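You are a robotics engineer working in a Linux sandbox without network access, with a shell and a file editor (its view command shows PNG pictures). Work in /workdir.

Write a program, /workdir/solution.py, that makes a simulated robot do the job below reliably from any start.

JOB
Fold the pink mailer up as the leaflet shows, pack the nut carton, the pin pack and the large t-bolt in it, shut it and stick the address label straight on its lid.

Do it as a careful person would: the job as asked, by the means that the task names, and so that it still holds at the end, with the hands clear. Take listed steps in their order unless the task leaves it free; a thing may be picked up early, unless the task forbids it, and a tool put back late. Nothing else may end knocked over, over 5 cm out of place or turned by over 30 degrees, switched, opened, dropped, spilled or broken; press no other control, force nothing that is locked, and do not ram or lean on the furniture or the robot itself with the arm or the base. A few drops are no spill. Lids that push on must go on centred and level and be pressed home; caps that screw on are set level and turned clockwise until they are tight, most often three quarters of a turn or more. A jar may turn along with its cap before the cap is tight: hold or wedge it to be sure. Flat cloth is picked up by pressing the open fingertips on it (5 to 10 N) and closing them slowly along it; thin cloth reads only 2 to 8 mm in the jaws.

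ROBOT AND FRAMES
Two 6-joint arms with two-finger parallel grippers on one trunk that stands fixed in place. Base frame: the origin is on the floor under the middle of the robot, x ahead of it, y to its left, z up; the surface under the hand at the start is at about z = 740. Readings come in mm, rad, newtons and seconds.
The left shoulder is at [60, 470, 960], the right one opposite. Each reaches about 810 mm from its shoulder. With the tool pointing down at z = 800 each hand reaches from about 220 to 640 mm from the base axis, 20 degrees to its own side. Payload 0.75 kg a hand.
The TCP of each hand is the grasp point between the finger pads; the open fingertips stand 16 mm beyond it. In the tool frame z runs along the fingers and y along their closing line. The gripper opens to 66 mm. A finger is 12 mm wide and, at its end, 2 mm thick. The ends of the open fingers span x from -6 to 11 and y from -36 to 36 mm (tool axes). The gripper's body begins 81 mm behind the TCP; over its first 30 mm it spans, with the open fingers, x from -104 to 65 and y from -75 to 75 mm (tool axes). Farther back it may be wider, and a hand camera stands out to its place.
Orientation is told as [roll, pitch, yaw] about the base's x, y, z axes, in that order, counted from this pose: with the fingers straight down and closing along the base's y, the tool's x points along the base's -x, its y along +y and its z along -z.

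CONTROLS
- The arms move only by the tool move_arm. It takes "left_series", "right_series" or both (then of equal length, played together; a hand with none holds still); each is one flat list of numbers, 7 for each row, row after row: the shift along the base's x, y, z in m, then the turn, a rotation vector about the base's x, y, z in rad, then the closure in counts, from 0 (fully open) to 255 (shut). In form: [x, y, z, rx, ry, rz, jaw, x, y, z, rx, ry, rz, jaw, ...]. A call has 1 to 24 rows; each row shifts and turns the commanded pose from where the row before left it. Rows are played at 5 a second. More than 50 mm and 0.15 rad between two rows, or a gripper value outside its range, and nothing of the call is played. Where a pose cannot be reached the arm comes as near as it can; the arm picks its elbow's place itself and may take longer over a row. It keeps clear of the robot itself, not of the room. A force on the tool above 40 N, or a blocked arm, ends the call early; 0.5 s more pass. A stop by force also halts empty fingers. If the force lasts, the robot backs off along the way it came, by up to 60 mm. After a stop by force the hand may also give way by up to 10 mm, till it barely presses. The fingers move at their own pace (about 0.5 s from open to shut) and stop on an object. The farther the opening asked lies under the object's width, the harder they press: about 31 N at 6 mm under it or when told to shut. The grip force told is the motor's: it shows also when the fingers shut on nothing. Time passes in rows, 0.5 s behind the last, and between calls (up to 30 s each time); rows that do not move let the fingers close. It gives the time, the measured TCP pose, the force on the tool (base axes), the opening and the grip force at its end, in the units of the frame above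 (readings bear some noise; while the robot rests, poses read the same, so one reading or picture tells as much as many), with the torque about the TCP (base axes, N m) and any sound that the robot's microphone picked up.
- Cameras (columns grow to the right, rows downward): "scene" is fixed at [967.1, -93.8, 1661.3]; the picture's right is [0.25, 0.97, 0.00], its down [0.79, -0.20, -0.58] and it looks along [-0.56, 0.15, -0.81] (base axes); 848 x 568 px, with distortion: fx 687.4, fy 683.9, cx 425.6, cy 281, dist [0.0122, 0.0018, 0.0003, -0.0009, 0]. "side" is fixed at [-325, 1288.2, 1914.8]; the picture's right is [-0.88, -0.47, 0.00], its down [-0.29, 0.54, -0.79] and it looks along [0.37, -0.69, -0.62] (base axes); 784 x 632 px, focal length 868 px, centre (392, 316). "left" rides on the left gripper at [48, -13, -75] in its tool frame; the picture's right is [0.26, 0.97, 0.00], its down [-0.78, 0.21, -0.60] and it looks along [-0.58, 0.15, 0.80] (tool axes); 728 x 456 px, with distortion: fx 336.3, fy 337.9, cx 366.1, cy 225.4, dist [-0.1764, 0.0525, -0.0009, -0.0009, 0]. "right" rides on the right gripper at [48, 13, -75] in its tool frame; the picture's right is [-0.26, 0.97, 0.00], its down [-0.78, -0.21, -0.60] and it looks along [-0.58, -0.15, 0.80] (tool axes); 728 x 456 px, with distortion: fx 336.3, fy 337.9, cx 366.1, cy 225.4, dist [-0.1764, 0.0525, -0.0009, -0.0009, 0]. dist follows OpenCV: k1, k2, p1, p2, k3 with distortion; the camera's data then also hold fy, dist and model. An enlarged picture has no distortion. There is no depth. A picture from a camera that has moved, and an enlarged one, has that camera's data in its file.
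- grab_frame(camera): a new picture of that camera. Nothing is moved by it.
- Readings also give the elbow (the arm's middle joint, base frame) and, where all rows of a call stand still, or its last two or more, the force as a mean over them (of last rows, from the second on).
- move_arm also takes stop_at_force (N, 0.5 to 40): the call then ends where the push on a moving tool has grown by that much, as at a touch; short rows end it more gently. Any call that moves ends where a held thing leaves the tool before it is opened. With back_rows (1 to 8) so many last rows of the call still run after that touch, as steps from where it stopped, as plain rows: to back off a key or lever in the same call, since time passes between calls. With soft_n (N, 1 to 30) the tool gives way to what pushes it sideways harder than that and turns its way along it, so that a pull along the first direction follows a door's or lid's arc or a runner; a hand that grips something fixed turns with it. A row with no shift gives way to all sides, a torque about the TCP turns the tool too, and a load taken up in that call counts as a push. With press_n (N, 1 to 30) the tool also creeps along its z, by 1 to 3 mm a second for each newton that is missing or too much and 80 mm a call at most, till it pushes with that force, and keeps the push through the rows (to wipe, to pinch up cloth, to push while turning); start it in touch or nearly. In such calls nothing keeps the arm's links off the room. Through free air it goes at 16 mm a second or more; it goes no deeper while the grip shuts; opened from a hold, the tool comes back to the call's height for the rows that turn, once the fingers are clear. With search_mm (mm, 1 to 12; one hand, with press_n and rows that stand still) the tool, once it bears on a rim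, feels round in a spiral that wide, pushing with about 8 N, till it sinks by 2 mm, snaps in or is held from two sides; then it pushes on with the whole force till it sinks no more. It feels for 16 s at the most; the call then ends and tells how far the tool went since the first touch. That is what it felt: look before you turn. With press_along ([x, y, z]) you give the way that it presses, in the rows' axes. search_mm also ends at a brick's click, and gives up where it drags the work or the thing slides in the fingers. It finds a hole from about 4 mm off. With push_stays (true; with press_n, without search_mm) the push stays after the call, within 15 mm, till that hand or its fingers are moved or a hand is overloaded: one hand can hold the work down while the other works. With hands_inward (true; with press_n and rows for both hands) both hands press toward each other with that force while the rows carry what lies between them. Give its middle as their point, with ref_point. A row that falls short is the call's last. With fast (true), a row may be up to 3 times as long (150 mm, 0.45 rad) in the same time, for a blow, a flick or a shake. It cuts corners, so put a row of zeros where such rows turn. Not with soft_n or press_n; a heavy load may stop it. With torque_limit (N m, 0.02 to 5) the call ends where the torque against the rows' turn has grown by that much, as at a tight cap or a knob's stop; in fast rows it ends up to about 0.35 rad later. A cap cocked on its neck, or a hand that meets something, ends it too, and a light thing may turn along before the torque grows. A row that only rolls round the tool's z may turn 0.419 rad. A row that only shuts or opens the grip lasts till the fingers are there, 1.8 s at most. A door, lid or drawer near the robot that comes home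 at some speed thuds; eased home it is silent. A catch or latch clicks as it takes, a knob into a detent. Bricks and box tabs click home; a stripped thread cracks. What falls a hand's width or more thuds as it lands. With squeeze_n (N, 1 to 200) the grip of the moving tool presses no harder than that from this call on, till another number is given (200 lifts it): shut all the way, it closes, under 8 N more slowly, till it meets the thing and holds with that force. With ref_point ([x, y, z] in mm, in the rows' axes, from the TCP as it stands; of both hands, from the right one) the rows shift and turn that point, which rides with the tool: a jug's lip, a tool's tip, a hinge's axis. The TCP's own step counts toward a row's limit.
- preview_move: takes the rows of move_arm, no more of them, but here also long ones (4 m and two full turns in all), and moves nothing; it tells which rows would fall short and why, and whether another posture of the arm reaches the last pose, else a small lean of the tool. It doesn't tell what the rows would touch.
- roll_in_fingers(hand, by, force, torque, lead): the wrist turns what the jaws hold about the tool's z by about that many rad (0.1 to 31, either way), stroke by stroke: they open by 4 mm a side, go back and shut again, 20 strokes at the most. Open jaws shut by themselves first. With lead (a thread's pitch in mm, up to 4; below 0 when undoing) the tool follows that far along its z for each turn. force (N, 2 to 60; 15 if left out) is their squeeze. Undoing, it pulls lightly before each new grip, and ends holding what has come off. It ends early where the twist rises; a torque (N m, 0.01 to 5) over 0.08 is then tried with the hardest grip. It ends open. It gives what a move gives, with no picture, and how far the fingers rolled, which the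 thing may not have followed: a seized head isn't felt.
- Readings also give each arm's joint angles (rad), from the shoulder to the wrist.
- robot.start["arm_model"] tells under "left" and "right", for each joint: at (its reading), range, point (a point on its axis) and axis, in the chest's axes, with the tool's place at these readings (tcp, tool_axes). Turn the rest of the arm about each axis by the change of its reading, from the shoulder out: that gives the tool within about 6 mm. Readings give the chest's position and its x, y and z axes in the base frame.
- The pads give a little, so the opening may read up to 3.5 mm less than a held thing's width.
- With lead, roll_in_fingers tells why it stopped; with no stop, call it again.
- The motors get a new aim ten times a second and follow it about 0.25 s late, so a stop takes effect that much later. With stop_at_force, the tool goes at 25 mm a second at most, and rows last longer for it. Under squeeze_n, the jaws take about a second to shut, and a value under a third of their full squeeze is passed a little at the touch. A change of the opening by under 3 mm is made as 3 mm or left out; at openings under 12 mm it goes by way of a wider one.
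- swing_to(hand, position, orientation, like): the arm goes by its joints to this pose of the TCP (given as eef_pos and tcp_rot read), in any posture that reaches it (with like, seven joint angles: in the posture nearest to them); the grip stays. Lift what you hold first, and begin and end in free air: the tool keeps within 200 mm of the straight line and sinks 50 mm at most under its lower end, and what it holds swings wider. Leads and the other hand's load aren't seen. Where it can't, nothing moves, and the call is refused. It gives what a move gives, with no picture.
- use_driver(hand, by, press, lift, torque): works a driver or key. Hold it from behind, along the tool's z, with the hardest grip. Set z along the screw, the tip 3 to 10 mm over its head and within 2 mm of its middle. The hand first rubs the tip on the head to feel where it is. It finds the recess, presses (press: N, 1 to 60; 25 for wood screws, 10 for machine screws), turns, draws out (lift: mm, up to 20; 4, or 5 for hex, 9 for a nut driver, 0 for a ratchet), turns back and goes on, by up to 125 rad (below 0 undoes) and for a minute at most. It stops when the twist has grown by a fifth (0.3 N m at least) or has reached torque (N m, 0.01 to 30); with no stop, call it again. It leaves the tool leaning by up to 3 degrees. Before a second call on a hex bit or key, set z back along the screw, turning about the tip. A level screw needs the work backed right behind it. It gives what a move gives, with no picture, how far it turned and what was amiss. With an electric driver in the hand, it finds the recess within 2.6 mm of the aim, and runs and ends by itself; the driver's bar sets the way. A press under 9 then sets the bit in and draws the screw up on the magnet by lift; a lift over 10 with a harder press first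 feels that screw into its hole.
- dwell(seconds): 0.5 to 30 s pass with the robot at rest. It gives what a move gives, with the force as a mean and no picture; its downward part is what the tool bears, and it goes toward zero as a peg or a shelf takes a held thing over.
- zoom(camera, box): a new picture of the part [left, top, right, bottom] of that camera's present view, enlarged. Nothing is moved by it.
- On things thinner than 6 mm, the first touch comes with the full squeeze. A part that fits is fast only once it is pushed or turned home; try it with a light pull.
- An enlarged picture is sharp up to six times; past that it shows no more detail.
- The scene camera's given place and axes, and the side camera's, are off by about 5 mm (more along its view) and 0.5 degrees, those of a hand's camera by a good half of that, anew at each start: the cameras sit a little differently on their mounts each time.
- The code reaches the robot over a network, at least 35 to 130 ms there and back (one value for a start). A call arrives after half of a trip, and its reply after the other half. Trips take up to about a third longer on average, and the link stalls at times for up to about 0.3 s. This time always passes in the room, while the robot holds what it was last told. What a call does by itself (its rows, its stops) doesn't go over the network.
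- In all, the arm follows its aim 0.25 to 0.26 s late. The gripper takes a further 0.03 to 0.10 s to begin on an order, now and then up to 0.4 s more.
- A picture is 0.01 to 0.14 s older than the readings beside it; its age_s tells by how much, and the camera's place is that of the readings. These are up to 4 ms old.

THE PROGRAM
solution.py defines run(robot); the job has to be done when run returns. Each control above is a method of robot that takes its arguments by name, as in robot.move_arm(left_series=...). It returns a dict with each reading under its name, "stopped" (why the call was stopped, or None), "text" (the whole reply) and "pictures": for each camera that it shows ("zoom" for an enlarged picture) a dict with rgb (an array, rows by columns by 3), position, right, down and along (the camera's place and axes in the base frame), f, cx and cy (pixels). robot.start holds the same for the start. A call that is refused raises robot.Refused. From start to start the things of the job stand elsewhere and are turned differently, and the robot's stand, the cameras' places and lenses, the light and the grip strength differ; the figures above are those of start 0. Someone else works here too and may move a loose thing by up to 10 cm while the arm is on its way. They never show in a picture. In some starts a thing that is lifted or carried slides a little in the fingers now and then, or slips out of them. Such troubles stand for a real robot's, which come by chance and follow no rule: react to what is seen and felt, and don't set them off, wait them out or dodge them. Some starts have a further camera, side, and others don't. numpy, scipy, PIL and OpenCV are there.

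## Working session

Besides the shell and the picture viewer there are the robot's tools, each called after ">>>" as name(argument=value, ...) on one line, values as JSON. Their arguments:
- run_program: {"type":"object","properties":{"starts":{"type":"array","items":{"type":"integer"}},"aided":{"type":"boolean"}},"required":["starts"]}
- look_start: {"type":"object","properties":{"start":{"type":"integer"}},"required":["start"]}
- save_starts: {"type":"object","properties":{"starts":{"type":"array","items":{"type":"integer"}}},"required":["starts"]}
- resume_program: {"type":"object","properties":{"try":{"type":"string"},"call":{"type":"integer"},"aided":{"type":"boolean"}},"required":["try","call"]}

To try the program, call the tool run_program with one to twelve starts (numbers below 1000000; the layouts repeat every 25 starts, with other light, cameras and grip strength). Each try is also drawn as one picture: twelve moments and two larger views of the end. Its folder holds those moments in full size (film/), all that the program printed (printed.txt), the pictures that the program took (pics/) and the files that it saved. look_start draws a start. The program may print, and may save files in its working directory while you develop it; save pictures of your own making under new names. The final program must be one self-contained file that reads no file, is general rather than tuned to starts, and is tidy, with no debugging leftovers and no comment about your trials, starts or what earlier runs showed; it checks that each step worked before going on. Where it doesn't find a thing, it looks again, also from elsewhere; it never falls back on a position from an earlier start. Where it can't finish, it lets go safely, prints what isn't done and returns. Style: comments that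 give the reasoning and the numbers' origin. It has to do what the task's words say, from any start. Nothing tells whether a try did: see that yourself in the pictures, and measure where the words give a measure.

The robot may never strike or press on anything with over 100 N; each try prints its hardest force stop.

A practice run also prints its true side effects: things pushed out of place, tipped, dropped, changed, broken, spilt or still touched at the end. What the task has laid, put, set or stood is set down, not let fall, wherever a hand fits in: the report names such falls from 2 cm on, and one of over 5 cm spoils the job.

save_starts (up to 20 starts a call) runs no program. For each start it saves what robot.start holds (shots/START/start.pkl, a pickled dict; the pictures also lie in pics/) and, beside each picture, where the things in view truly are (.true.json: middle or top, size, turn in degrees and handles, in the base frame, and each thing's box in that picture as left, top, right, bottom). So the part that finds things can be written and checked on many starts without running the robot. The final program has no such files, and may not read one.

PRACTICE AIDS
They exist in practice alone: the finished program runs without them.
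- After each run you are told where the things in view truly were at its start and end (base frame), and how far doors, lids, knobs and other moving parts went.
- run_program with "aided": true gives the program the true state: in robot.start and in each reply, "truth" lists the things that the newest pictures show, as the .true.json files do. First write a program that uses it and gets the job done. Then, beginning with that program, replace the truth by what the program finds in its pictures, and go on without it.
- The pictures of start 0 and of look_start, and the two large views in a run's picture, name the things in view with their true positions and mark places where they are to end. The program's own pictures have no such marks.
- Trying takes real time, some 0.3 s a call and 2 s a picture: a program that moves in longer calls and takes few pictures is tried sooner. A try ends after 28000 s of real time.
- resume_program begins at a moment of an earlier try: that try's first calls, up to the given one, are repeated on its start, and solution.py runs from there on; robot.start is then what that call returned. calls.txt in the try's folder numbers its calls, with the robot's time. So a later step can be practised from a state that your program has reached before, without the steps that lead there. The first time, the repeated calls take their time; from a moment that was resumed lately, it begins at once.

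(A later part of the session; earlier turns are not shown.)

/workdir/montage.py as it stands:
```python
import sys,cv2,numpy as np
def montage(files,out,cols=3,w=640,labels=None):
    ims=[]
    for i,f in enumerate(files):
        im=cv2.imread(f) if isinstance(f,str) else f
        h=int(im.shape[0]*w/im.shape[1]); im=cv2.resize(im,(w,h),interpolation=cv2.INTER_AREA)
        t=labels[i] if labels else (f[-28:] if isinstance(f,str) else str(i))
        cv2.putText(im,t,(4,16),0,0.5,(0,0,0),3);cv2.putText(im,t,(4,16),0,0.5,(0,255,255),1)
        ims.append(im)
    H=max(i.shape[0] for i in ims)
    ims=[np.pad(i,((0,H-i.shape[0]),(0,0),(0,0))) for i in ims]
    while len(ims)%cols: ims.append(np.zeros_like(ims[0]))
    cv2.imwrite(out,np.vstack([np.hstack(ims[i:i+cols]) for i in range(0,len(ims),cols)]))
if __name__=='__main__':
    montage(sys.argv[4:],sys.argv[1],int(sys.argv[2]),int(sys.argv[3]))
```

View /workdir/v/a.png

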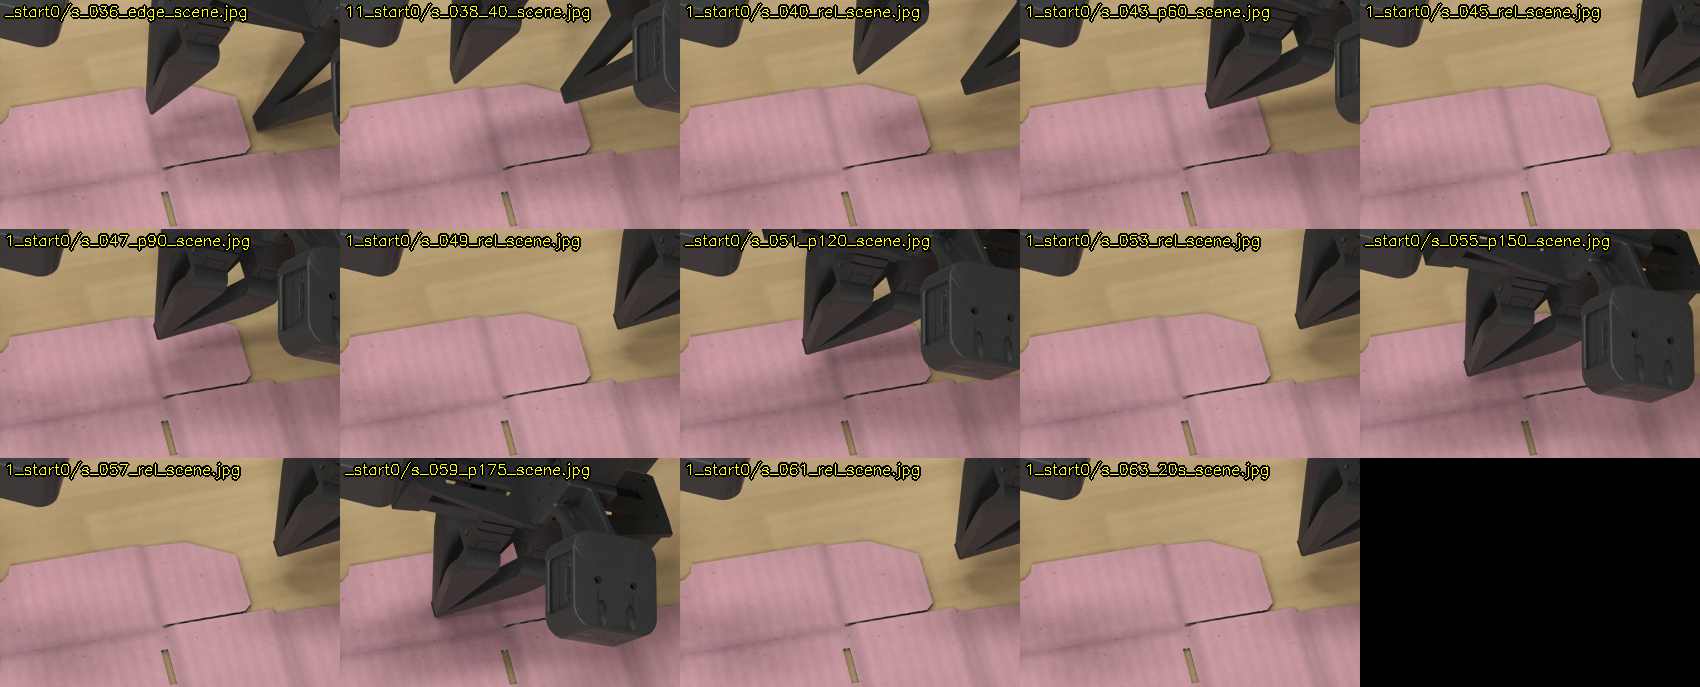

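```bash
cd /workdir && ls -la && cat build.sh last.sh && wc -l src/*
```

```text
total 724
drwxr-xr-x  9 agent agent   4096 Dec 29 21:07 .
drwxr-xr-x 22 root  root    4096 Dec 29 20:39 ..
drwxr-xr-x  2 agent agent   4096 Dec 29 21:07 __pycache__
-rw-r--r--  1 agent agent   1049 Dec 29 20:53 an1.py
-rw-r--r--  1 agent agent   2817 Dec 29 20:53 an2.py
-rw-r--r--  1 agent agent   1114 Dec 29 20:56 an3.py
-rw-r--r--  1 agent agent   4659 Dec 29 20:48 base.py
-rwxr-xr-x  1 agent agent    442 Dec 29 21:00 build.sh
-rw-r--r--  1 agent agent 587144 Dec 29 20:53 cal.pkl
-rw-r--r--  1 agent agent   4144 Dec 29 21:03 cp0_cal.pkl
-rw-r--r--  1 agent agent   1520 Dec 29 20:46 e1.py
-rw-r--r--  1 agent agent    860 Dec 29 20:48 e2.py
-rw-r--r--  1 agent agent   1364 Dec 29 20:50 e3.py
-rw-r--r--  1 agent agent   1250 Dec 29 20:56 e4.py
-rw-r--r--  1 agent agent   2677 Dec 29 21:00 e5.py
-rw-r--r--  1 agent agent    581 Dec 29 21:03 e6.py
-rw-r--r--  1 agent agent    980 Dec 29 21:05 e7.py
-rw-r--r--  1 agent agent   1162 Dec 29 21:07 e8.py
-rwxr-xr-x  1 agent agent    195 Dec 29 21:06 last.sh
-rw-r--r--  1 agent agent   3214 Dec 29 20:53 model.py
-rw-r--r--  1 agent agent    809 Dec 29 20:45 montage.py
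drwxr-xr-x  2 agent agent   4096 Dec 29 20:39 pics
drwxr-xr-x 12 agent agent   4096 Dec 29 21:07 runs
drwxr-xr-x 27 agent agent   4096 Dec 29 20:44 shots
-rw-r--r--  1 agent agent  27486 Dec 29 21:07 solution.py
drwxr-xr-x  2 agent agent   4096 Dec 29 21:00 src
drwxr-xr-x  3 agent agent   4096 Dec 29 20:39 start0
-rw-r--r--  1 agent agent    559 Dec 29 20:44 summ.py
drwxr-xr-x  2 agent agent   4096 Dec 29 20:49 v
#!/bin/bash
# build.sh exp.py [checkpoint.pkl]
cd /workdir; cat src/[a-y]_*.py src/z_dev.py > solution.py
if [ -n "$2" ]; then python3 -c "
import base64,sys,pickle
b=open('$2','rb').read();print('import base64\nSTATE=pickle.loads(base64.b64decode(%r))'%base64.b64encode(b));print('call',pickle.loads(b)['n'],file=sys.stderr)" >> solution.py; else echo "STATE=None" >> solution.py; fi
cat $1 >> solution.py; python3 -m py_compile solution.py
#!/bin/bash
# last.sh [cols] [width] [glob] : montage of the snaps of the last run
cd /workdir; d=$(ls -d runs/* | tail -1); echo $d
python3 montage.py v/a.png ${1:-4} ${2:-480} $d/s_${3:-*}.jpg
  167 src/a_geom.py
  142 src/b_rig.py
  114 src/c_flat.py
   58 src/z_dev.py
  481 total
```

```bash
cd /workdir && cat src/a_geom.py src/b_rig.py
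```

```text
import cv2
import numpy as np
from scipy.optimize import least_squares
from scipy.spatial.transform import Rotation

# ---------------------------------------------------------------------------------------------
# Geometry. Lengths are in mm and angles in rad. A pose is a pair (point, 3 x 3 matrix of axes).
# ---------------------------------------------------------------------------------------------
TABLE = 740.0
UP = np.array([0.0, 0.0, 1.0])
DOWN_TOOL = np.diag([-1.0, 1.0, -1.0])
SIDE = {'left': 1, 'right': -1}
rad = np.radians


def vec(*x):
    return np.array(x, float)


def unit(v):
    return np.asarray(v, float) / np.linalg.norm(v)


def turn(w):
    return cv2.Rodrigues(np.asarray(w, float))[0]


def turn_of(axes):
    return Rotation.from_matrix(axes).as_rotvec()


def about_x(a):
    c, s = np.cos(a), np.sin(a)
    return np.array([[1, 0, 0], [0, c, -s], [0, s, c]])


def about_y(a):
    c, s = np.cos(a), np.sin(a)
    return np.array([[c, 0, s], [0, 1, 0], [-s, 0, c]])


def about_z(a):
    c, s = np.cos(a), np.sin(a)
    return np.array([[c, -s, 0], [s, c, 0], [0, 0, 1]])


def tool_axes(along, closing):
    """Axes of a tool whose fingers point `along` and close as nearly along `closing` as they can."""
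    z = unit(along)
    y = unit(np.asarray(closing, float) - z * np.dot(closing, z))
    return np.column_stack([np.cross(y, z), y, z])


def wrap(a):
    return (a + np.pi) % (2 * np.pi) - np.pi


# Link lengths and joint ranges are those of robot.start["arm_model"], without its idle third joint.
UPPER_ARM, ELBOW_SET, FOREARM, HAND = 300.0, 60.0, 300.0, 199.7
TIP = vec(5.5, 0, 16.3)
JOINT_MIN = vec(-3.054, -1.815, 0.035, -3.054, -1.833, -3.054)
JOINT_MAX = vec(3.054, 1.222, 3.107, 3.054, 2.199, 3.054)


def shoulder(hand):
    return vec(60, 470 * SIDE[hand], 960)


def chain(hand, q):
    """Elbow, wrist, TCP, tool axes and Jacobian at the joint angles q."""
    g = -SIDE[hand]
    a0 = about_z(g * q[0])
    a1 = a0 @ about_y(q[1])
    a2 = a1 @ about_y(q[2])
    a3 = a2 @ about_z(g * q[3])
    a4 = a3 @ about_y(q[4])
    a5 = a4 @ about_z(g * q[5])
    root = shoulder(hand)
    elbow = root + a1 @ vec(ELBOW_SET, 0, UPPER_ARM)
    wrist = elbow + a2[:, 2] * FOREARM
    tcp = wrist + a5[:, 2] * HAND
    spin = np.array([g * UP, a1[:, 1], a2[:, 1], g * a3[:, 2], a4[:, 1], g * a5[:, 2]])
    lever = tcp - np.array([root, root, elbow, wrist, wrist, wrist])
    return elbow, wrist, tcp, a5, np.vstack([np.cross(spin, lever).T, spin.T])


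def forward(hand, q):
    return chain(hand, q)[2:4]


def inverse(hand, tcp, axes, near=None):
    """Joint angles with the elbow up, or None out of reach. Of the wrist's two postures it takes
    the one that goes on from the angles `near`, else the one that is bent downward."""
    g = -SIDE[hand]
    d = tcp - axes[:, 2] * HAND - shoulder(hand)
    upper, set_angle = np.hypot(ELBOW_SET, UPPER_ARM), np.arctan2(ELBOW_SET, UPPER_ARM)
    c = (d @ d - upper ** 2 - FOREARM ** 2) / (2 * upper * FOREARM)
    if abs(c) > 1:
        return None
    bend, bearing = np.arccos(c), np.arctan2(d[1], d[0])
    q1 = (np.arctan2(np.hypot(d[0], d[1]), d[2]) - set_angle
          - np.arctan2(FOREARM * np.sin(bend), upper + FOREARM * np.cos(bend)))
    q2 = bend + set_angle
    m = (about_z(bearing) @ about_y(q1 + q2)).T @ axes
    q = vec(g * bearing, q1, q2, g * np.arctan2(m[1, 2], m[0, 2]),
            np.arccos(np.clip(m[2, 2], -1, 1)), g * np.arctan2(m[2, 1], -m[2, 0]))
    if near is not None:
        if np.cos(q[3] - near[3]) < 0:
            q[3:] = q[3] + np.pi, -q[4], q[5] + np.pi
        q[3:] = near[3:] + wrap(q[3:] - near[3:])
    return q


class Camera:
    """A picture with the place, axes (as columns: right, down, along) and lens of its camera."""

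    def __init__(self, picture, place=None, axes=None):
        self.picture = picture
        self.rgb = picture['rgb']
        self.place = np.array(picture['position'], float) if place is None else place
        self.axes = np.column_stack([picture[k] for k in ('right', 'down', 'along')]) if axes is None else axes
        self.focal = vec(picture['f'], picture.get('fy', picture['f']))
        self.centre = vec(picture['cx'], picture['cy'])
        self.dist = np.array(picture.get('dist', np.zeros(5)), float)

    def at(self, place, axes):
        return Camera(self.picture, place, axes)

    def nudged(self, x):
        return self.at(self.place + x[:3], turn(x[3:6]) @ self.axes)

    def project(self, points):
        p = (np.asarray(points, float) - self.place) @ self.axes
        depth = np.maximum(p[..., 2], 1e-3)
        x, y = p[..., 0] / depth, p[..., 1] / depth
        k1, k2, p1, p2, k3 = self.dist
        r2 = x * x + y * y
        k = 1 + r2 * (k1 + r2 * (k2 + r2 * k3))
        bent = np.stack([x * k + 2 * p1 * x * y + p2 * (r2 + 2 * x * x),
                         y * k + p1 * (r2 + 2 * y * y) + 2 * p2 * x * y], -1)
        return bent * self.focal + self.centre

    def shows(self, points, margin=4):
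        p = (np.asarray(points, float) - self.place) @ self.axes
        px = self.project(points)
        size = vec(self.rgb.shape[1], self.rgb.shape[0])
        # Beyond 60 degrees off the axis the lens formula no longer holds.
        return ((p[..., 2] > 20) & (np.hypot(p[..., 0], p[..., 1]) < 1.75 * p[..., 2])
                & (px >= margin).all(-1) & (px < size - 1 - margin).all(-1))

    def rays(self, pixels):
        k = np.array([[self.focal[0], 0, self.centre[0]], [0, self.focal[1], self.centre[1]], [0, 0, 1]])
        stop = (cv2.TERM_CRITERIA_COUNT, 20, 0)
        xy = cv2.undistortPointsIter(np.asarray(pixels, float).reshape(-1, 1, 2), k, self.dist, None, None, stop)
        return np.column_stack([xy[:, 0], np.ones(len(xy))]) @ self.axes.T

    def on_level(self, pixels, z):
        rays = self.rays(pixels)
        return self.place + rays * ((z - self.place[2]) / rays[:, 2])[:, None]


def sample(image, pixels):
    """Values of a float image at an (n, m, 2) array of pixel places; NaN outside."""
    p = np.clip(pixels, -9, 9999).astype(np.float32)
    return cv2.remap(image, p[..., 0], p[..., 1], cv2.INTER_LINEAR,
                     borderMode=cv2.BORDER_CONSTANT, borderValue=(np.nan,) * 4)


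# ---------------------------------------------------------------------------------------------
# The arms. All poses from here on are true poses of the point between the fingertips.
# ---------------------------------------------------------------------------------------------
class Trouble(Exception):
    """A step cannot be done or did not work."""


PLAY = vec(4, 13, 11, 2, 4, 4) / 1000
STIFFNESS = vec(43, 265, 227, 10, 37, 10.4) * 1000
OPEN, SHUT = 0, 255


def jaw_for(opening):
    return float(np.clip(255 * (1 - opening / 66), 0, 255))


class Way:
    """A waypoint: fingertip place, tool axes, jaw order and the force that the tips are to exert."""

    def __init__(self, tip=None, axes=None, jaw=None, push=None):
        self.tip, self.axes, self.jaw = tip, axes, jaw
        self.push = np.zeros(3) if push is None else np.asarray(push, float)


class Arm:
    def __init__(self, hand, reply):
        self.hand = hand
        self.offsets, self.shift, self.mount = np.zeros(6), np.zeros(3), np.zeros(6)
        self.play = PLAY.copy()
        self.read(reply)
        self.aim = self.q.copy()
        self.drag = np.zeros(6)
        self.goal = Way(*self.pose(), OPEN)

    def read(self, reply):
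        hand = self.hand
        self.tcp = np.array(reply[hand + '_eef_pos'], float)
        self.tcp_axes = Rotation.from_euler('xyz', reply[hand + '_tcp_rot']).as_matrix() @ DOWN_TOOL
        self.q = np.delete(np.array(reply[hand + '_joint angles'], float), 2)
        self.opening = reply[hand + '_opening']
        self.force = np.array(reply.get(hand + '_mean force', reply[hand + '_contact_force']), float)

    def pose(self, q=None):
        tcp, axes = forward(self.hand, (self.q if q is None else q) + self.offsets)
        return tcp + self.shift + axes @ TIP, axes

    def joints_for(self, tip, axes, near=None):
        q = inverse(self.hand, tip - self.shift - axes @ TIP, axes, near)
        return None if q is None else q - self.offsets

    def true_camera(self, camera, state=None):
        q, tcp, tcp_axes = state or (self.q, self.tcp, self.tcp_axes)
        tip, axes = self.pose(q)
        seat = tcp_axes.T @ (camera.place - tcp) - TIP + self.mount[:3]
        return camera.at(tip + axes @ seat, axes @ turn(self.mount[3:]) @ tcp_axes.T @ camera.axes)

    def rows(self, ways):
        """Rows of move_arm that lead through the waypoints, one each."""
        rows, at = [], self.q.copy()
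        for way in ways:
            q = self.joints_for(way.tip, way.axes, at)
            if q is None or (q < JOINT_MIN).any() or (q > JOINT_MAX).any():
                raise Trouble(f'the {self.hand} hand does not reach {np.round(way.tip)}')
            self.drag = np.clip(self.drag + (q - at) / 0.002, -1, 1)
            at = q
            load = chain(self.hand, q)[4][:3].T @ way.push / STIFFNESS
            aim = q + self.drag * self.play + load
            (p0, a0), (p1, a1) = forward(self.hand, self.aim), forward(self.hand, aim)
            rows.append(np.r_[(p1 - p0) / 1000, turn_of(a1 @ a0.T), way.jaw])
            self.aim = aim
        return rows

    def learn_aim(self):
        seen = self.q + self.drag * self.play
        self.aim += 0.6 * (np.abs(self.drag) > 0.99) * (seen - self.aim)


def between(a, b, t):
    return Way(a.tip + (b.tip - a.tip) * t, turn(turn_of(b.axes @ a.axes.T) * t) @ a.axes, b.jaw,
               a.push + (b.push - a.push) * t)


class Rig:
    def __init__(self, robot):
        self.robot = robot
        self.arms = {hand: Arm(hand, robot.start) for hand in SIDE}
        self.heard = ''

    def __getitem__(self, hand):
        return self.arms[hand]

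    def take(self, reply):
        for arm in self.arms.values():
            arm.read(reply)
        self.reply = reply
        return reply

    def move(self, paths, step=25.0, free=True, rest=0, **options):
        paths = {h: list(p) if isinstance(p, (list, tuple)) else [p] for h, p in paths.items()}
        dense = {h: [] for h in paths}
        last = {h: self[h].goal for h in paths}
        for i in range(max(map(len, paths.values()))):
            ends, count = {}, 1
            for h, path in paths.items():
                a, b = last[h], path[min(i, len(path) - 1)]
                ends[h] = b = Way(a.tip if b.tip is None else np.asarray(b.tip, float),
                                  a.axes if b.axes is None else b.axes, a.jaw if b.jaw is None else b.jaw, b.push)
                count = max(count, np.linalg.norm(b.tip - a.tip) / step,
                            np.linalg.norm(turn_of(b.axes @ a.axes.T)) / min(0.11, step / 120))
            count = int(np.ceil(count - 1e-6))
            for h in paths:
                dense[h] += [between(last[h], ends[h], (k + 1) / count) for k in range(count)]
            last = ends
        rows = {h: self[h].rows(dense[h] + dense[h][-1:] * rest) for h in paths}
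        for h in paths:
            self[h].goal = last[h]
        count = len(next(iter(rows.values())))
        for i in range(0, count, 24):
            series = {h + '_series': np.concatenate(r[i:i + 24]).tolist() for h, r in rows.items()}
            reply = self.take(self.robot.move_arm(**series, **options))
            if reply['stopped']:
                for h in paths:
                    arm = self[h]
                    arm.aim, arm.drag, arm.goal = arm.q.copy(), np.zeros(6), Way(*arm.pose(), arm.goal.jaw)
                return False
        if free:
            for h in paths:
                self[h].learn_aim()
        return True

    def settle(self, hands, within=1.0, tries=3):
        for _ in range(tries):
            off = [h for h in hands if np.linalg.norm(self[h].pose()[0] - self[h].goal.tip) > within]
            if not off:
                return
            self.move({h: Way() for h in off}, rest=1)

    def look(self, name):
        camera = Camera(self.robot.grab_frame(camera=name)['pictures'][name])
        return self[name].true_camera(camera) if name in SIDE else camera
```

```bash
cd /workdir && cat src/c_flat.py src/z_dev.py e8.py
```

```text
# ---------------------------------------------------------------------------------------------
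# The flat blank, and calibration of the arms on it.
# ---------------------------------------------------------------------------------------------
CARD = 1.6
CUT_EDGES = [
    [(-111.8, 10.5), (-111.8, 83.5)], [(-110, 83.7), (-108.8, 107), (-94.5, 132.7), (-60, 132.7)],
    [(-54.7, 128), (-54.7, 144)], [(-51.5, 144.5), (-48.3, 204.8), (-38, 204.8)], [(-18, 204.8), (18, 204.8)],
    [(38, 204.8), (48.3, 204.8), (51.5, 144.5)], [(54.7, 144), (54.7, 128)],
    [(60, 132.7), (94.5, 132.7), (108.8, 107), (110, 83.7)],
    [(113.5, 80), (116.5, 92), (124, 103.5), (134, 113), (145, 120.5), (157, 127.3), (193.7, 127.3), (211, 79)],
    [(216.5, 73.5), (246.5, 73.5), (255, 71.8), (262, 67), (266.8, 60), (268.5, 51.5), (268.5, 0)]]


def edge_points(lines, step=3.0):
    points, normals = [], []
    for line in lines:
        for a, b in zip(np.array(line, float), np.array(line[1:], float)):
            length = np.linalg.norm(b - a)
            t = (b - a) / length
            for s in np.linspace(2, length - 2, max(2, int(length / step))):
                points.append(np.r_[a + t * s, 0])
                normals.append(vec(-t[1], t[0], 0))
    mirror = vec(1, -1, 1)
    return np.vstack([points, points * mirror]), np.vstack([normals, normals * mirror])


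OUTLINE, OUTWARD = edge_points(CUT_EDGES)


class Frame:
    """A level frame on the table."""

    def __init__(self, x, y, yaw, z=TABLE):
        self.origin, self.yaw, self.axes = vec(x, y, z), yaw, about_z(yaw)

    def __call__(self, *point):
        return self.origin + np.asarray(point[0] if len(point) == 1 else point, float) @ self.axes.T

    def way(self, *direction):
        return np.asarray(direction[0] if len(direction) == 1 else direction, float) @ self.axes.T

    def local(self, point):
        return (np.asarray(point, float) - self.origin) @ self.axes


def pinkness(rgb):
    f = cv2.GaussianBlur(rgb.astype(np.float32), (0, 0), 0.8)
    r, g, b = f[..., 0], f[..., 1], f[..., 2]
    return 3 * (b - g + 0.25 * (r - g)) / (r + g + b + 40), f.mean(2)


def find_edges(camera, pink, light, points, outward, reach):
    px = camera.project(points)
    t = camera.project(points + np.cross(UP, outward)) - px
    n = np.column_stack([-t[:, 1], t[:, 0]]) / np.linalg.norm(t, axis=1)[:, None]
    n *= np.sign(((camera.project(points + outward) - px) * n).sum(1))[:, None]
    s = np.arange(-reach - 3, reach + 3.01, 0.5)
    lines = px[:, None] + s[None, :, None] * n[:, None]
    a, l = sample(pink, lines), sample(light, lines)
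    drop = a[:, 4:-8] - a[:, 8:-4]
    hidden = np.minimum(l[:, :-12], l[:, 12:]) < 0.45 * np.maximum(l[:, :-12], l[:, 12:])
    drop = np.where(np.isnan(drop) | hidden | ~(a[:, :-12] > 0.02) | ~(a[:, 12:] < 0.02), 0, drop)
    i, k = drop.argmax(1).clip(1, drop.shape[1] - 2), np.arange(len(px))
    y0, y1, y2 = drop[k, i - 1], drop[k, i], drop[k, i + 1]
    off = s[6:-6][i] + 0.5 * np.clip(0.5 * (y0 - y2) / np.minimum(y0 - 2 * y1 + y2, -1e-9), -1, 1)
    found = y1 > 0.08
    return points[found], (px + off[:, None] * n)[found], n[found]


def camera_from_blank(camera, blank):
    pink, light = pinkness(camera.rgb)
    points, outward = blank(OUTLINE + CARD * UP), blank.way(OUTWARD)
    x = np.zeros(6)
    for reach in (40, 26, 12, 6, 4, 3):
        view = camera.nudged(x)
        seen = view.shows(points)
        if seen.sum() < 40:
            return None
        p, px, n = find_edges(view, pink, light, points[seen], outward[seen], reach)
        if len(p) < 40:
            return None
        fit = least_squares(lambda x: np.r_[((camera.nudged(x).project(p) - px) * n).sum(1), x[:3] / 20, x[3:] / 0.08],
                            x, loss='cauchy', f_scale=max(reach / 6, 0.5), x_scale=[1] * 3 + [0.004] * 3)
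        x = fit.x
    hits = (np.abs(fit.fun[:-6]) < 1).sum()
    if hits < 100:
        return None
    spread = np.linalg.inv(fit.jac.T @ fit.jac) * 0.3 ** 2 + np.diag([0.3 ** 2] * 3 + [0.001 ** 2] * 3)
    return camera.nudged(x), np.linalg.cholesky(np.linalg.inv(spread)).T


ERROR_SPREAD = np.r_[rad([2, 0.5, 0.5, 5, 2, 4]), 8, 8, 3, 3, 3, 4, rad([0.4] * 3)]


def fit_arms(rig, views, blank):
    """views: (hand, state, camera as read, camera found, weights)"""
    def apply(x):
        for i, arm in enumerate(rig.arms.values()):
            arm.offsets, arm.shift, arm.mount = np.split(x[15 * i:15 * i + 15] * ERROR_SPREAD, [6, 9])
        return Frame(blank.origin[0] + 20 * x[30], blank.origin[1] + 20 * x[31], blank.yaw + 0.1 * x[32])

    def misfit(x):
        moved, out = apply(x), []
        spin = moved.axes @ blank.axes.T
        for hand, state, told, found, weights in views:
            camera = rig[hand].true_camera(told, state)
            out.append(weights @ np.r_[camera.place - moved(blank.local(found.place)),
                                       turn_of(camera.axes @ (spin @ found.axes).T)])
        return np.r_[np.ravel(out), x]

    fit = least_squares(misfit, np.zeros(33), loss='soft_l1', f_scale=2)
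    return apply(fit.x), np.linalg.norm(fit.fun[:-33].reshape(-1, 6), axis=1)


import pickle, time, copy
np.set_printoptions(precision=1, suppress=True, linewidth=170)
class Spy:
    """dev wrapper: counts calls, keeps pictures, prints events"""
    def __init__(s, robot):
        s._r=robot; s.start=robot.start; s.Refused=robot.Refused; s.n=0; s.log=[]; s.truth={}; s.t=0; s.tag=''; s.quiet=False
        s._truth(robot.start)
    def _truth(s,r):
        for t in r.get('truth') or []: s.truth[t['name'].replace('pink mailer ','')]=dict(t,call=s.n)
    def __getattr__(s,name):
        f=getattr(s._r,name)
        def g(**k):
            r=f(**k); s.n+=1; s._truth(r); s.t=r.get('time_s',s.t); s.last=r
            for l in r['text'].split('\n'):
                if any(x in l for x in('short','stopped','sound','hear','click','thud','slip','left the')) and name!='preview_move': print('   ! call',s.n,l[:150])
            return r
        return g
def dev_state(rig,**more):
    return dict(arms={h:{k:(dict(v.__dict__) if isinstance(v,Way) else v) for k,v in a.__dict__.items()} for h,a in rig.arms.items()},**more)
def checkpoint(rig,name,**more):
    spy=rig.robot; print('== checkpoint',name,'call',spy.n,'t',spy.t)
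    pickle.dump(dev_state(rig,n=spy.n,v=1,**more),open('cp_%s.pkl'%name,'wb'))
def restore(rig,st):
    for h,d in st['arms'].items():
        for k,v in d.items():
            if k=='goal': w=Way(); w.__dict__.update(v); v=w
            setattr(rig[h],k,v)
    rig.robot.n=st['n']
    for a in rig.arms.values(): a.goal.tip=a.pose(a.aim-a.drag*a.play)[0] if st.get('v',0)==0 else a.goal.tip
def true_frame(spy):
    m=spy.truth['pink mailer']; return Frame(*m['centre'][:2],rad(m['yaw']+90))
def err(rig,h):
    a=rig[h]; p,R=a.pose(); return '%s dP %s dR %.1f F %s op %.1f'%(h[0],p-a.goal.tip,np.degrees(np.linalg.norm(turn_of(R@a.goal.axes.T))),a.force,a.opening)
def snap(rig,name,point,mm=130,cams=('scene',)):
    spy=rig.robot
    for cam in cams:
        if cam in SIDE: rgb=spy.grab_frame(camera=cam)['pictures'][cam]['rgb']
        else:
            c=Camera(CAMS[cam]); u=c.project(point); h=mm*c.focal[0]/((point-c.place)@c.axes[:,2]); H,W=c.rgb.shape[:2]; w=h*W/H
            l=np.clip(u[0]-w,0,W-2*w);t=np.clip(u[1]-h,0,H-2*h)
            rgb=spy.zoom(camera=cam,box=[int(x) for x in(l,t,l+2*w,t+2*h)])['pictures']['zoom']['rgb']
        cv2.imwrite('s_%03d_%s_%s.jpg'%(spy.n,name,cam),rgb[...,::-1])
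CAMS={}
def angles(spy,fresh=3):
    ab=lambda n:n.replace('right ','R').replace('left ','L').replace(' wall','').replace('wall ','').replace('front','F').replace('back','B').replace(' ear','ear').replace('lid wing','wing')
    m=spy.truth['pink mailer']
    return 'box %s yaw %d tilt %s | '%(m['centre'],m['yaw']+90,m['tilt'])+' '.join('%s=%d'%(ab(n),t['now']) for n,t in sorted(spy.truth.items()) if 'now' in t and t['call']>spy.n-fresh and abs(t['now'])>1.5)
def leaning(hand,tip,lean,swing=0.,roll=0.):
    d=tip-shoulder(hand)
    return about_z(np.arctan2(d[1],d[0]))@about_x(swing)@about_y(-lean)@DOWN_TOOL@about_z(roll)
def begin(robot):
    robot=Spy(robot); rig=Rig(robot); restore(rig,STATE); CAMS.update(STATE['cams'])
    return robot,rig,Frame(*STATE['B'])
def hold(rig,h,p,R,F=12):
    low=abs(R[2,0])*5.5
    rig.move({h:Way(p+30*UP,R,SHUT)}); rig.move({h:Way(p+(low+6)*UP)},step=12)
    rig.move({h:[Way(p+low*UP),Way(push=-F*UP)]},step=4,free=False,rest=1)
def run(robot):
    robot,rig,B=begin(robot)
    p=B(-80,-30,CARD); hold(rig,'right',p,leaning('right',p,.3))
    h='left';a=rig[h]; lean=.5; op=66
    R=tool_axes(B.way(0,-np.sin(lean),-np.cos(lean)),B.way(0,1,0))
    U=-78;V=83.7
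    at=lambda v,z,**k: Way(B(U,v,z)-R@vec(0,op/2,0),R,jaw_for(op),**k)
    arc=lambda r,t:(V+r*np.cos(rad(t)),.8+r*np.sin(rad(t)))
    def rep(n):
        snap(rig,n,B(U,V,20),60,('scene',)); print(n,B.local(a.pose()[0]+a.pose()[1]@vec(0,op/2,0)),err(rig,h),angles(robot,1))
    rig.move({h:at(138,30)});rig.move({h:at(138,5)},step=10);rig.settle([h]);print(err(rig,h),a.q)
    rig.move({h:[at(136,0.5),at(127,0.5)]},step=3,free=False);rep('edge')
    rig.move({h:[at(*arc(43,t)) for t in(8,16,24,32,40)]},step=4,free=False);rep('40')
    rig.move({h:[at(150,25)]},step=8);rep('rel')
    op=0
    rig.move({h:at(150,10)})
    for t in(60,90,120,150,175):
        rig.move({h:[at(150,10),at(*arc(36,20))]+[at(*arc(36,x)) for x in np.arange(30,t+1,10)]},step=8,free=False,rest=1);rep('p%d'%t)
        rig.move({h:[at(*arc(42,x)) for x in np.arange(t,40,-20)]+[at(150,25)]},step=12);rep('rel')
    robot.dwell(seconds=20);rep('20s')
```

```bash
cd /workdir && cat e7.py e5.py; ls runs; ls runs/010*; cat runs/010*/printed.txt; ls shots/0 shots/0/pics; python3 -c "
import json;d=json.load(open('shots/0/pics/'+sorted(__import__('os').listdir('shots/0/pics'))[-1]));print(json.dumps(d)[:6000])"
```

```text
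def hold(rig,h,p,R,F=12):
    low=abs(R[2,0])*5.5
    rig.move({h:Way(p+30*UP,R,SHUT)}); rig.move({h:Way(p+(low+6)*UP)},step=12)
    rig.move({h:[Way(p+low*UP),Way(push=-F*UP)]},step=4,free=False,rest=1)
def run(robot):
    robot,rig,B=begin(robot)
    p=B(0,-10,CARD); hold(rig,'right',p,leaning('right',p,.45))
    h='left';a=rig[h]; lean=.5; op=40
    R=tool_axes(B.way(0,-np.sin(lean),-np.cos(lean)),B.way(0,1,0))
    at=lambda v,z,**k: Way(B(0,v,z)-R@vec(0,op/2,0),R,jaw_for(op),**k)
    rig.move({h:at(215,30)});rig.move({h:at(215,6)},step=10);rig.settle([h]);print(err(rig,h),a.q)
    def rep(n):
        snap(rig,n,B(0,160,20),70,('side',)); snap(rig,n,0,cams=('left',)); print(n,B.local(a.pose()[0]+a.pose()[1]@vec(0,op/2,0)),err(rig,h),angles(robot))
    rig.move({h:at(215,0,push=-1.5*UP)},step=4,free=False);rep('down')
    for v,z in((205,0),(195,0),(190,2),(186,6),(180,12),(170,20)):
        rig.move({h:at(v,z,push=-1.5*UP*(z==0))},step=3,free=False);rep('v%d'%v)
def leaning(hand,tip,lean,swing=0.,roll=0.):
    d=tip-shoulder(hand)
    return about_z(np.arctan2(d[1],d[0]))@about_x(swing)@about_y(-lean)@DOWN_TOOL@about_z(roll)
def calibrate(rig,blank):
    views=[]
    for hand,s in SIDE.items():
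        for (u,v,z),lean,swing,roll in[((-40,130,230),.1,0,-.6),((-60,110,150),.45,.3,-.9),((-40,40,140),.35,-.3,0.),((60,100,130),.1,.25,.7),((20,190,130),.55,-.1,.2),((-30,120,210),-.1,-.2,-.3)]:
            tip=blank(u,v*s,z); R=leaning(hand,tip,lean,swing*s,roll*s)
            while True:
                q=rig[hand].joints_for(tip,R)
                if q is not None and q[2]>.55: break
                tip=tip+10*unit(shoulder(hand)-tip)
            rig.move({hand:Way(tip,R,OPEN)},step=35,rest=1)
            arm=rig[hand]; print(err(rig,hand),q)
            told=Camera(rig.robot.grab_frame(camera=hand)['pictures'][hand])
            o=camera_from_blank(told,blank)
            if o: views.append((hand,(arm.q,arm.tcp,arm.tcp_axes),told,*o))
        tip=vec(300,330*s,950); rig.move({hand:Way(tip,leaning(hand,tip,0.),OPEN)},step=35)
    blank,mis=fit_arms(rig,views,blank)
    print(mis,blank.origin,np.degrees(blank.yaw))
    for a in rig.arms.values():
        a.goal=Way(*a.pose(),a.goal.jaw); print(np.degrees(a.offsets),a.shift,a.mount[:3],np.degrees(a.mount[3:]))
    return blank
def run(robot):
    robot=Spy(robot); rig=Rig(robot); CAMS.update(robot.start['pictures'])
    B=calibrate(rig,true_frame(robot))
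    checkpoint(rig,'cal',B=(*B.origin[:2],B.yaw),cams={k:dict(v,rgb=np.zeros(v['rgb'].shape[:2]+(0,),'u1')) for k,v in CAMS.items()})
    data=[]
    for h,s in SIDE.items():
        a=rig[h]; tip=B(0,20*s,0); R=leaning(h,tip,.4)
        rig.move({h:Way(tip+30*UP,R,SHUT)}); print(err(rig,h)); rig.settle([h]); print(err(rig,h))
        for z in(10,5,3,1.6):
            rig.move({h:Way(tip+z*UP)},step=5,rest=1,free=z>4); print(z,err(rig,h))
        ra=unit((tip-shoulder(h))*[1,1,0]); la=np.cross(UP,ra)
        for F in([0,0,-3],[0,0,-6],[0,0,-10],[0,0,-15],[0,0,-20],[0,0,-15],[0,0,-10]):
            rig.move({h:Way(push=F)},rest=2,free=False); print(F,err(rig,h),((a.aim-a.q)*1e3).round(0))
            data.append((h,a.q,a.aim.copy(),a.force,robot.last[h+'_torque']))
        for d in(ra,la):
          for f in(1,2,0,-1,-2,0):
            rig.move({h:Way(push=d*f-15*UP)},rest=2,free=False); print(d*f,err(rig,h),((a.aim-a.q)*1e3).round(0))
            data.append((h,a.q,a.aim.copy(),a.force,robot.last[h+'_torque']))
        rig.move({h:Way(tip+60*UP)});print(err(rig,h))
        tip=vec(300,330*s,950); rig.move({h:Way(tip,leaning(h,tip,0.),OPEN)},step=35)
    pickle.dump(data,open('data.pkl','wb'))
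003_start2
004_start0
005_start0
006_start0
006_start2
007_start0
008_start0
009_start0
010_start0
011_start0
calls.txt
film
film.png
pics
printed.txt
s_036_down_side.jpg
s_037_down_left.jpg
s_039_v205_side.jpg
s_040_v205_left.jpg
s_042_v195_side.jpg
s_043_v195_left.jpg
s_045_v190_side.jpg
s_046_v190_left.jpg
s_048_v186_side.jpg
s_049_v186_left.jpg
s_051_v180_side.jpg
s_052_v180_left.jpg
s_054_v170_side.jpg
s_055_v170_left.jpg
solution.py
l dP [ 0.6 -1.6  0.2] dR 0.4 F [ 0.2 -1.2 -2.3] op 40.0 [ 0.5  0.5  2.1  0.9  0.6 -0.3]
down [  1.4 215.1   0.9] l dP [1.3 0.  0.9] dR 0.3 F [-2.6  1.6  7.5] op 39.8 box [361.0, 2.0, 741.0] yaw -3 tilt 0 | 
v205 [  1.5 214.6   0.8] l dP [2.3 9.4 0.7] dR 1.1 F [-8.3 12.5 14.1] op 40.1 box [361.0, 2.0, 741.0] yaw -3 tilt 0 | 
v195 [  3.2 211.6   1.4] l dP [ 4.6 16.3  1.1] dR 1.7 F [-12.6  18.1  18.6] op 40.6 box [361.0, 2.0, 741.0] yaw -3 tilt 0 | 
v190 [  5.  203.3   1.1] l dP [ 6.1 12.8 -1.2] dR 1.5 F [-5.8 11.3  5.9] op 40.8 box [361.0, 2.0, 741.0] yaw -3 tilt 0 | 
v186 [  5.6 202.9   1.3] l dP [ 7.  16.4 -5. ] dR 2.0 F [ 0.3  9.7 -5.1] op 41.2 box [361.0, 2.0, 741.0] yaw -3 tilt 0 | 
v180 [  6.2 201.    5.6] l dP [ 7.9 20.3 -6.9] dR 2.3 F [-1.8 12.3 -4.7] op 41.5 box [361.0, 0.0, 741.0] yaw -3 tilt 0 | Linner=2 Ltop=1
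v170 [ 10.4 195.9  13.5] l dP [12.6 25.1 -6.9] dR 2.7 F [-2.4 15.6 -1.6] op 41.9 box [362.0, -3.0, 741.0] yaw -4 tilt 0 | Linner=6 Ltop=4
shots/0:
pics
start.pkl

shots/0/pics:
000_left.json
000_left.png
000_left.true.json
000_right.json
000_right.png
000_right.true.json
000_scene.json
000_scene.png
000_scene.true.json
000_side.json
000_side.png
000_side.true.json
{"time_s": 0.0, "things": [{"name": "pink mailer", "centre": [361.0, 2.0, 741.0], "size": [171.0, 107.0, 2.0], "yaw": -93.0, "tilt": 0, "foot_top_z": [740.0, 742.0], "box": [352, 301, 413, 359]}, {"name": "nut carton", "centre": [427.0, 401.0, 760.0], "size": [30.0, 78.0, 17.0], "yaw": 60.0, "tilt": 0, "foot_top_z": [752.0, 769.0], "box": [245, 410, 278, 447]}, {"name": "pink mailer inside", "top": [365.0, 2.0, 742.0], "size": [132.0, 81.0], "yaw": -93.0}, {"name": "pin pack", "centre": [395.0, 338.0, 761.0], "size": [20.0, 70.0, 18.0], "yaw": 60.0, "tilt": 0, "foot_top_z": [752.0, 770.0], "box": [282, 397, 308, 428]}, {"name": "large t-bolt", "centre": [462.0, 461.0, 760.0], "size": [34.0, 90.0, 16.0], "yaw": 60.0, "tilt": 0, "foot_top_z": [752.0, 768.0], "box": [208, 421, 240, 462]}, {"name": "address label", "centre": [299.0, -318.0, 815.0], "size": [60.0, 80.0, 0.0], "yaw": -76.0, "tilt": 0, "foot_top_z": [814.0, 816.0], "box": [464, 226, 503, 245]}, {"name": "pink mailer front wall", "centre": [279.0, 7.0, 741.0], "moves": "turns", "axis": [0.05, 1.0, 0.0], "pivot": [308.0, 5.0, 741.0], "now": 0.0, "shut_open": [90.0, 0.0], "box": [396, 320, 459, 364]}, {"name": "pink mailer right outer wall", "centre": [355.0, -112.0, 741.0], "moves": "turns", "axis": [-1.0, 0.05, 0.0], "pivot": [357.0, -83.0, 741.0], "now": -0.0, "shut_open": [90.0, 0.0]}, {"name": "pink mailer back wall", "centre": [444.0, -2.0, 741.0],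 "moves": "turns", "axis": [-0.05, -1.0, 0.0], "pivot": [414.0, 0.0, 741.0], "now": -0.0, "shut_open": [90.0, 0.0], "box": [330, 292, 394, 341]}, {"name": "pink mailer right front ear", "centre": [275.0, -100.0, 741.0], "handles": [[278.0, -118.0, 741.0]], "moves": "turns", "axis": [-1.0, 0.05, 0.0], "pivot": [274.0, -77.0, 741.0], "now": -0.0, "shut_open": [90.0, 0.0], "box": [447, 305, 463, 324]}, {"name": "pink mailer right wall top", "centre": [353.0, -144.0, 741.0], "moves": "turns", "axis": [-1.0, 0.05, 0.0], "pivot": [354.0, -141.0, 741.0], "now": 0.0, "shut_open": [90.0, 0.0]}, {"name": "pink mailer right back ear", "centre": [436.0, -108.0, 741.0], "handles": [[431.0, -126.0, 741.0]], "moves": "turns", "axis": [-1.0, 0.05, 0.0], "pivot": [440.0, -85.0, 741.0], "now": 0.0, "shut_open": [90.0, 0.0], "box": [373, 285, 393, 300]}, {"name": "pink mailer right inner wall", "centre": [352.0, -174.0, 741.0], "handles": [[351.0, -195.0, 741.0]], "moves": "turns", "axis": [-1.0, 0.05, 0.0], "pivot": [353.0, -146.0, 741.0], "now": 0.0, "shut_open": [90.0, 0.0]}, {"name": "pink mailer left outer wall", "centre": [367.0, 117.0, 741.0], "moves": "turns", "axis": [1.0, -0.05, 0.0], "pivot": [366.0, 88.0, 741.0], "now": -0.0, "shut_open": [90.0, 0.0], "box": [336, 342, 395, 375]}, {"name": "pink mailer left front ear", "centre": [286.0, 113.0, 741.0], "handles": [[291.0, 131.0, 741.0]], "moves": "turns", "axis": [1.0, -0.05, 0.0], "pivot": [282.0, 90.0, 741.0], "now": -0.0, "shut_open": [90.0, 0.0], "box": [386, 359, 412, 379]}, {"name": "pink mailer left back ear", "centre": [447.0, 105.0, 741.0], "handles": [[444.0, 123.0, 741.0]], "moves": "turns", "axis": [1.0, -0.05, 0.0], "pivot": [448.0, 81.0, 741.0], "now": 0.0, "shut_open": [90.0, 0.0], "box": [323, 332, 352, 353]}]}
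```

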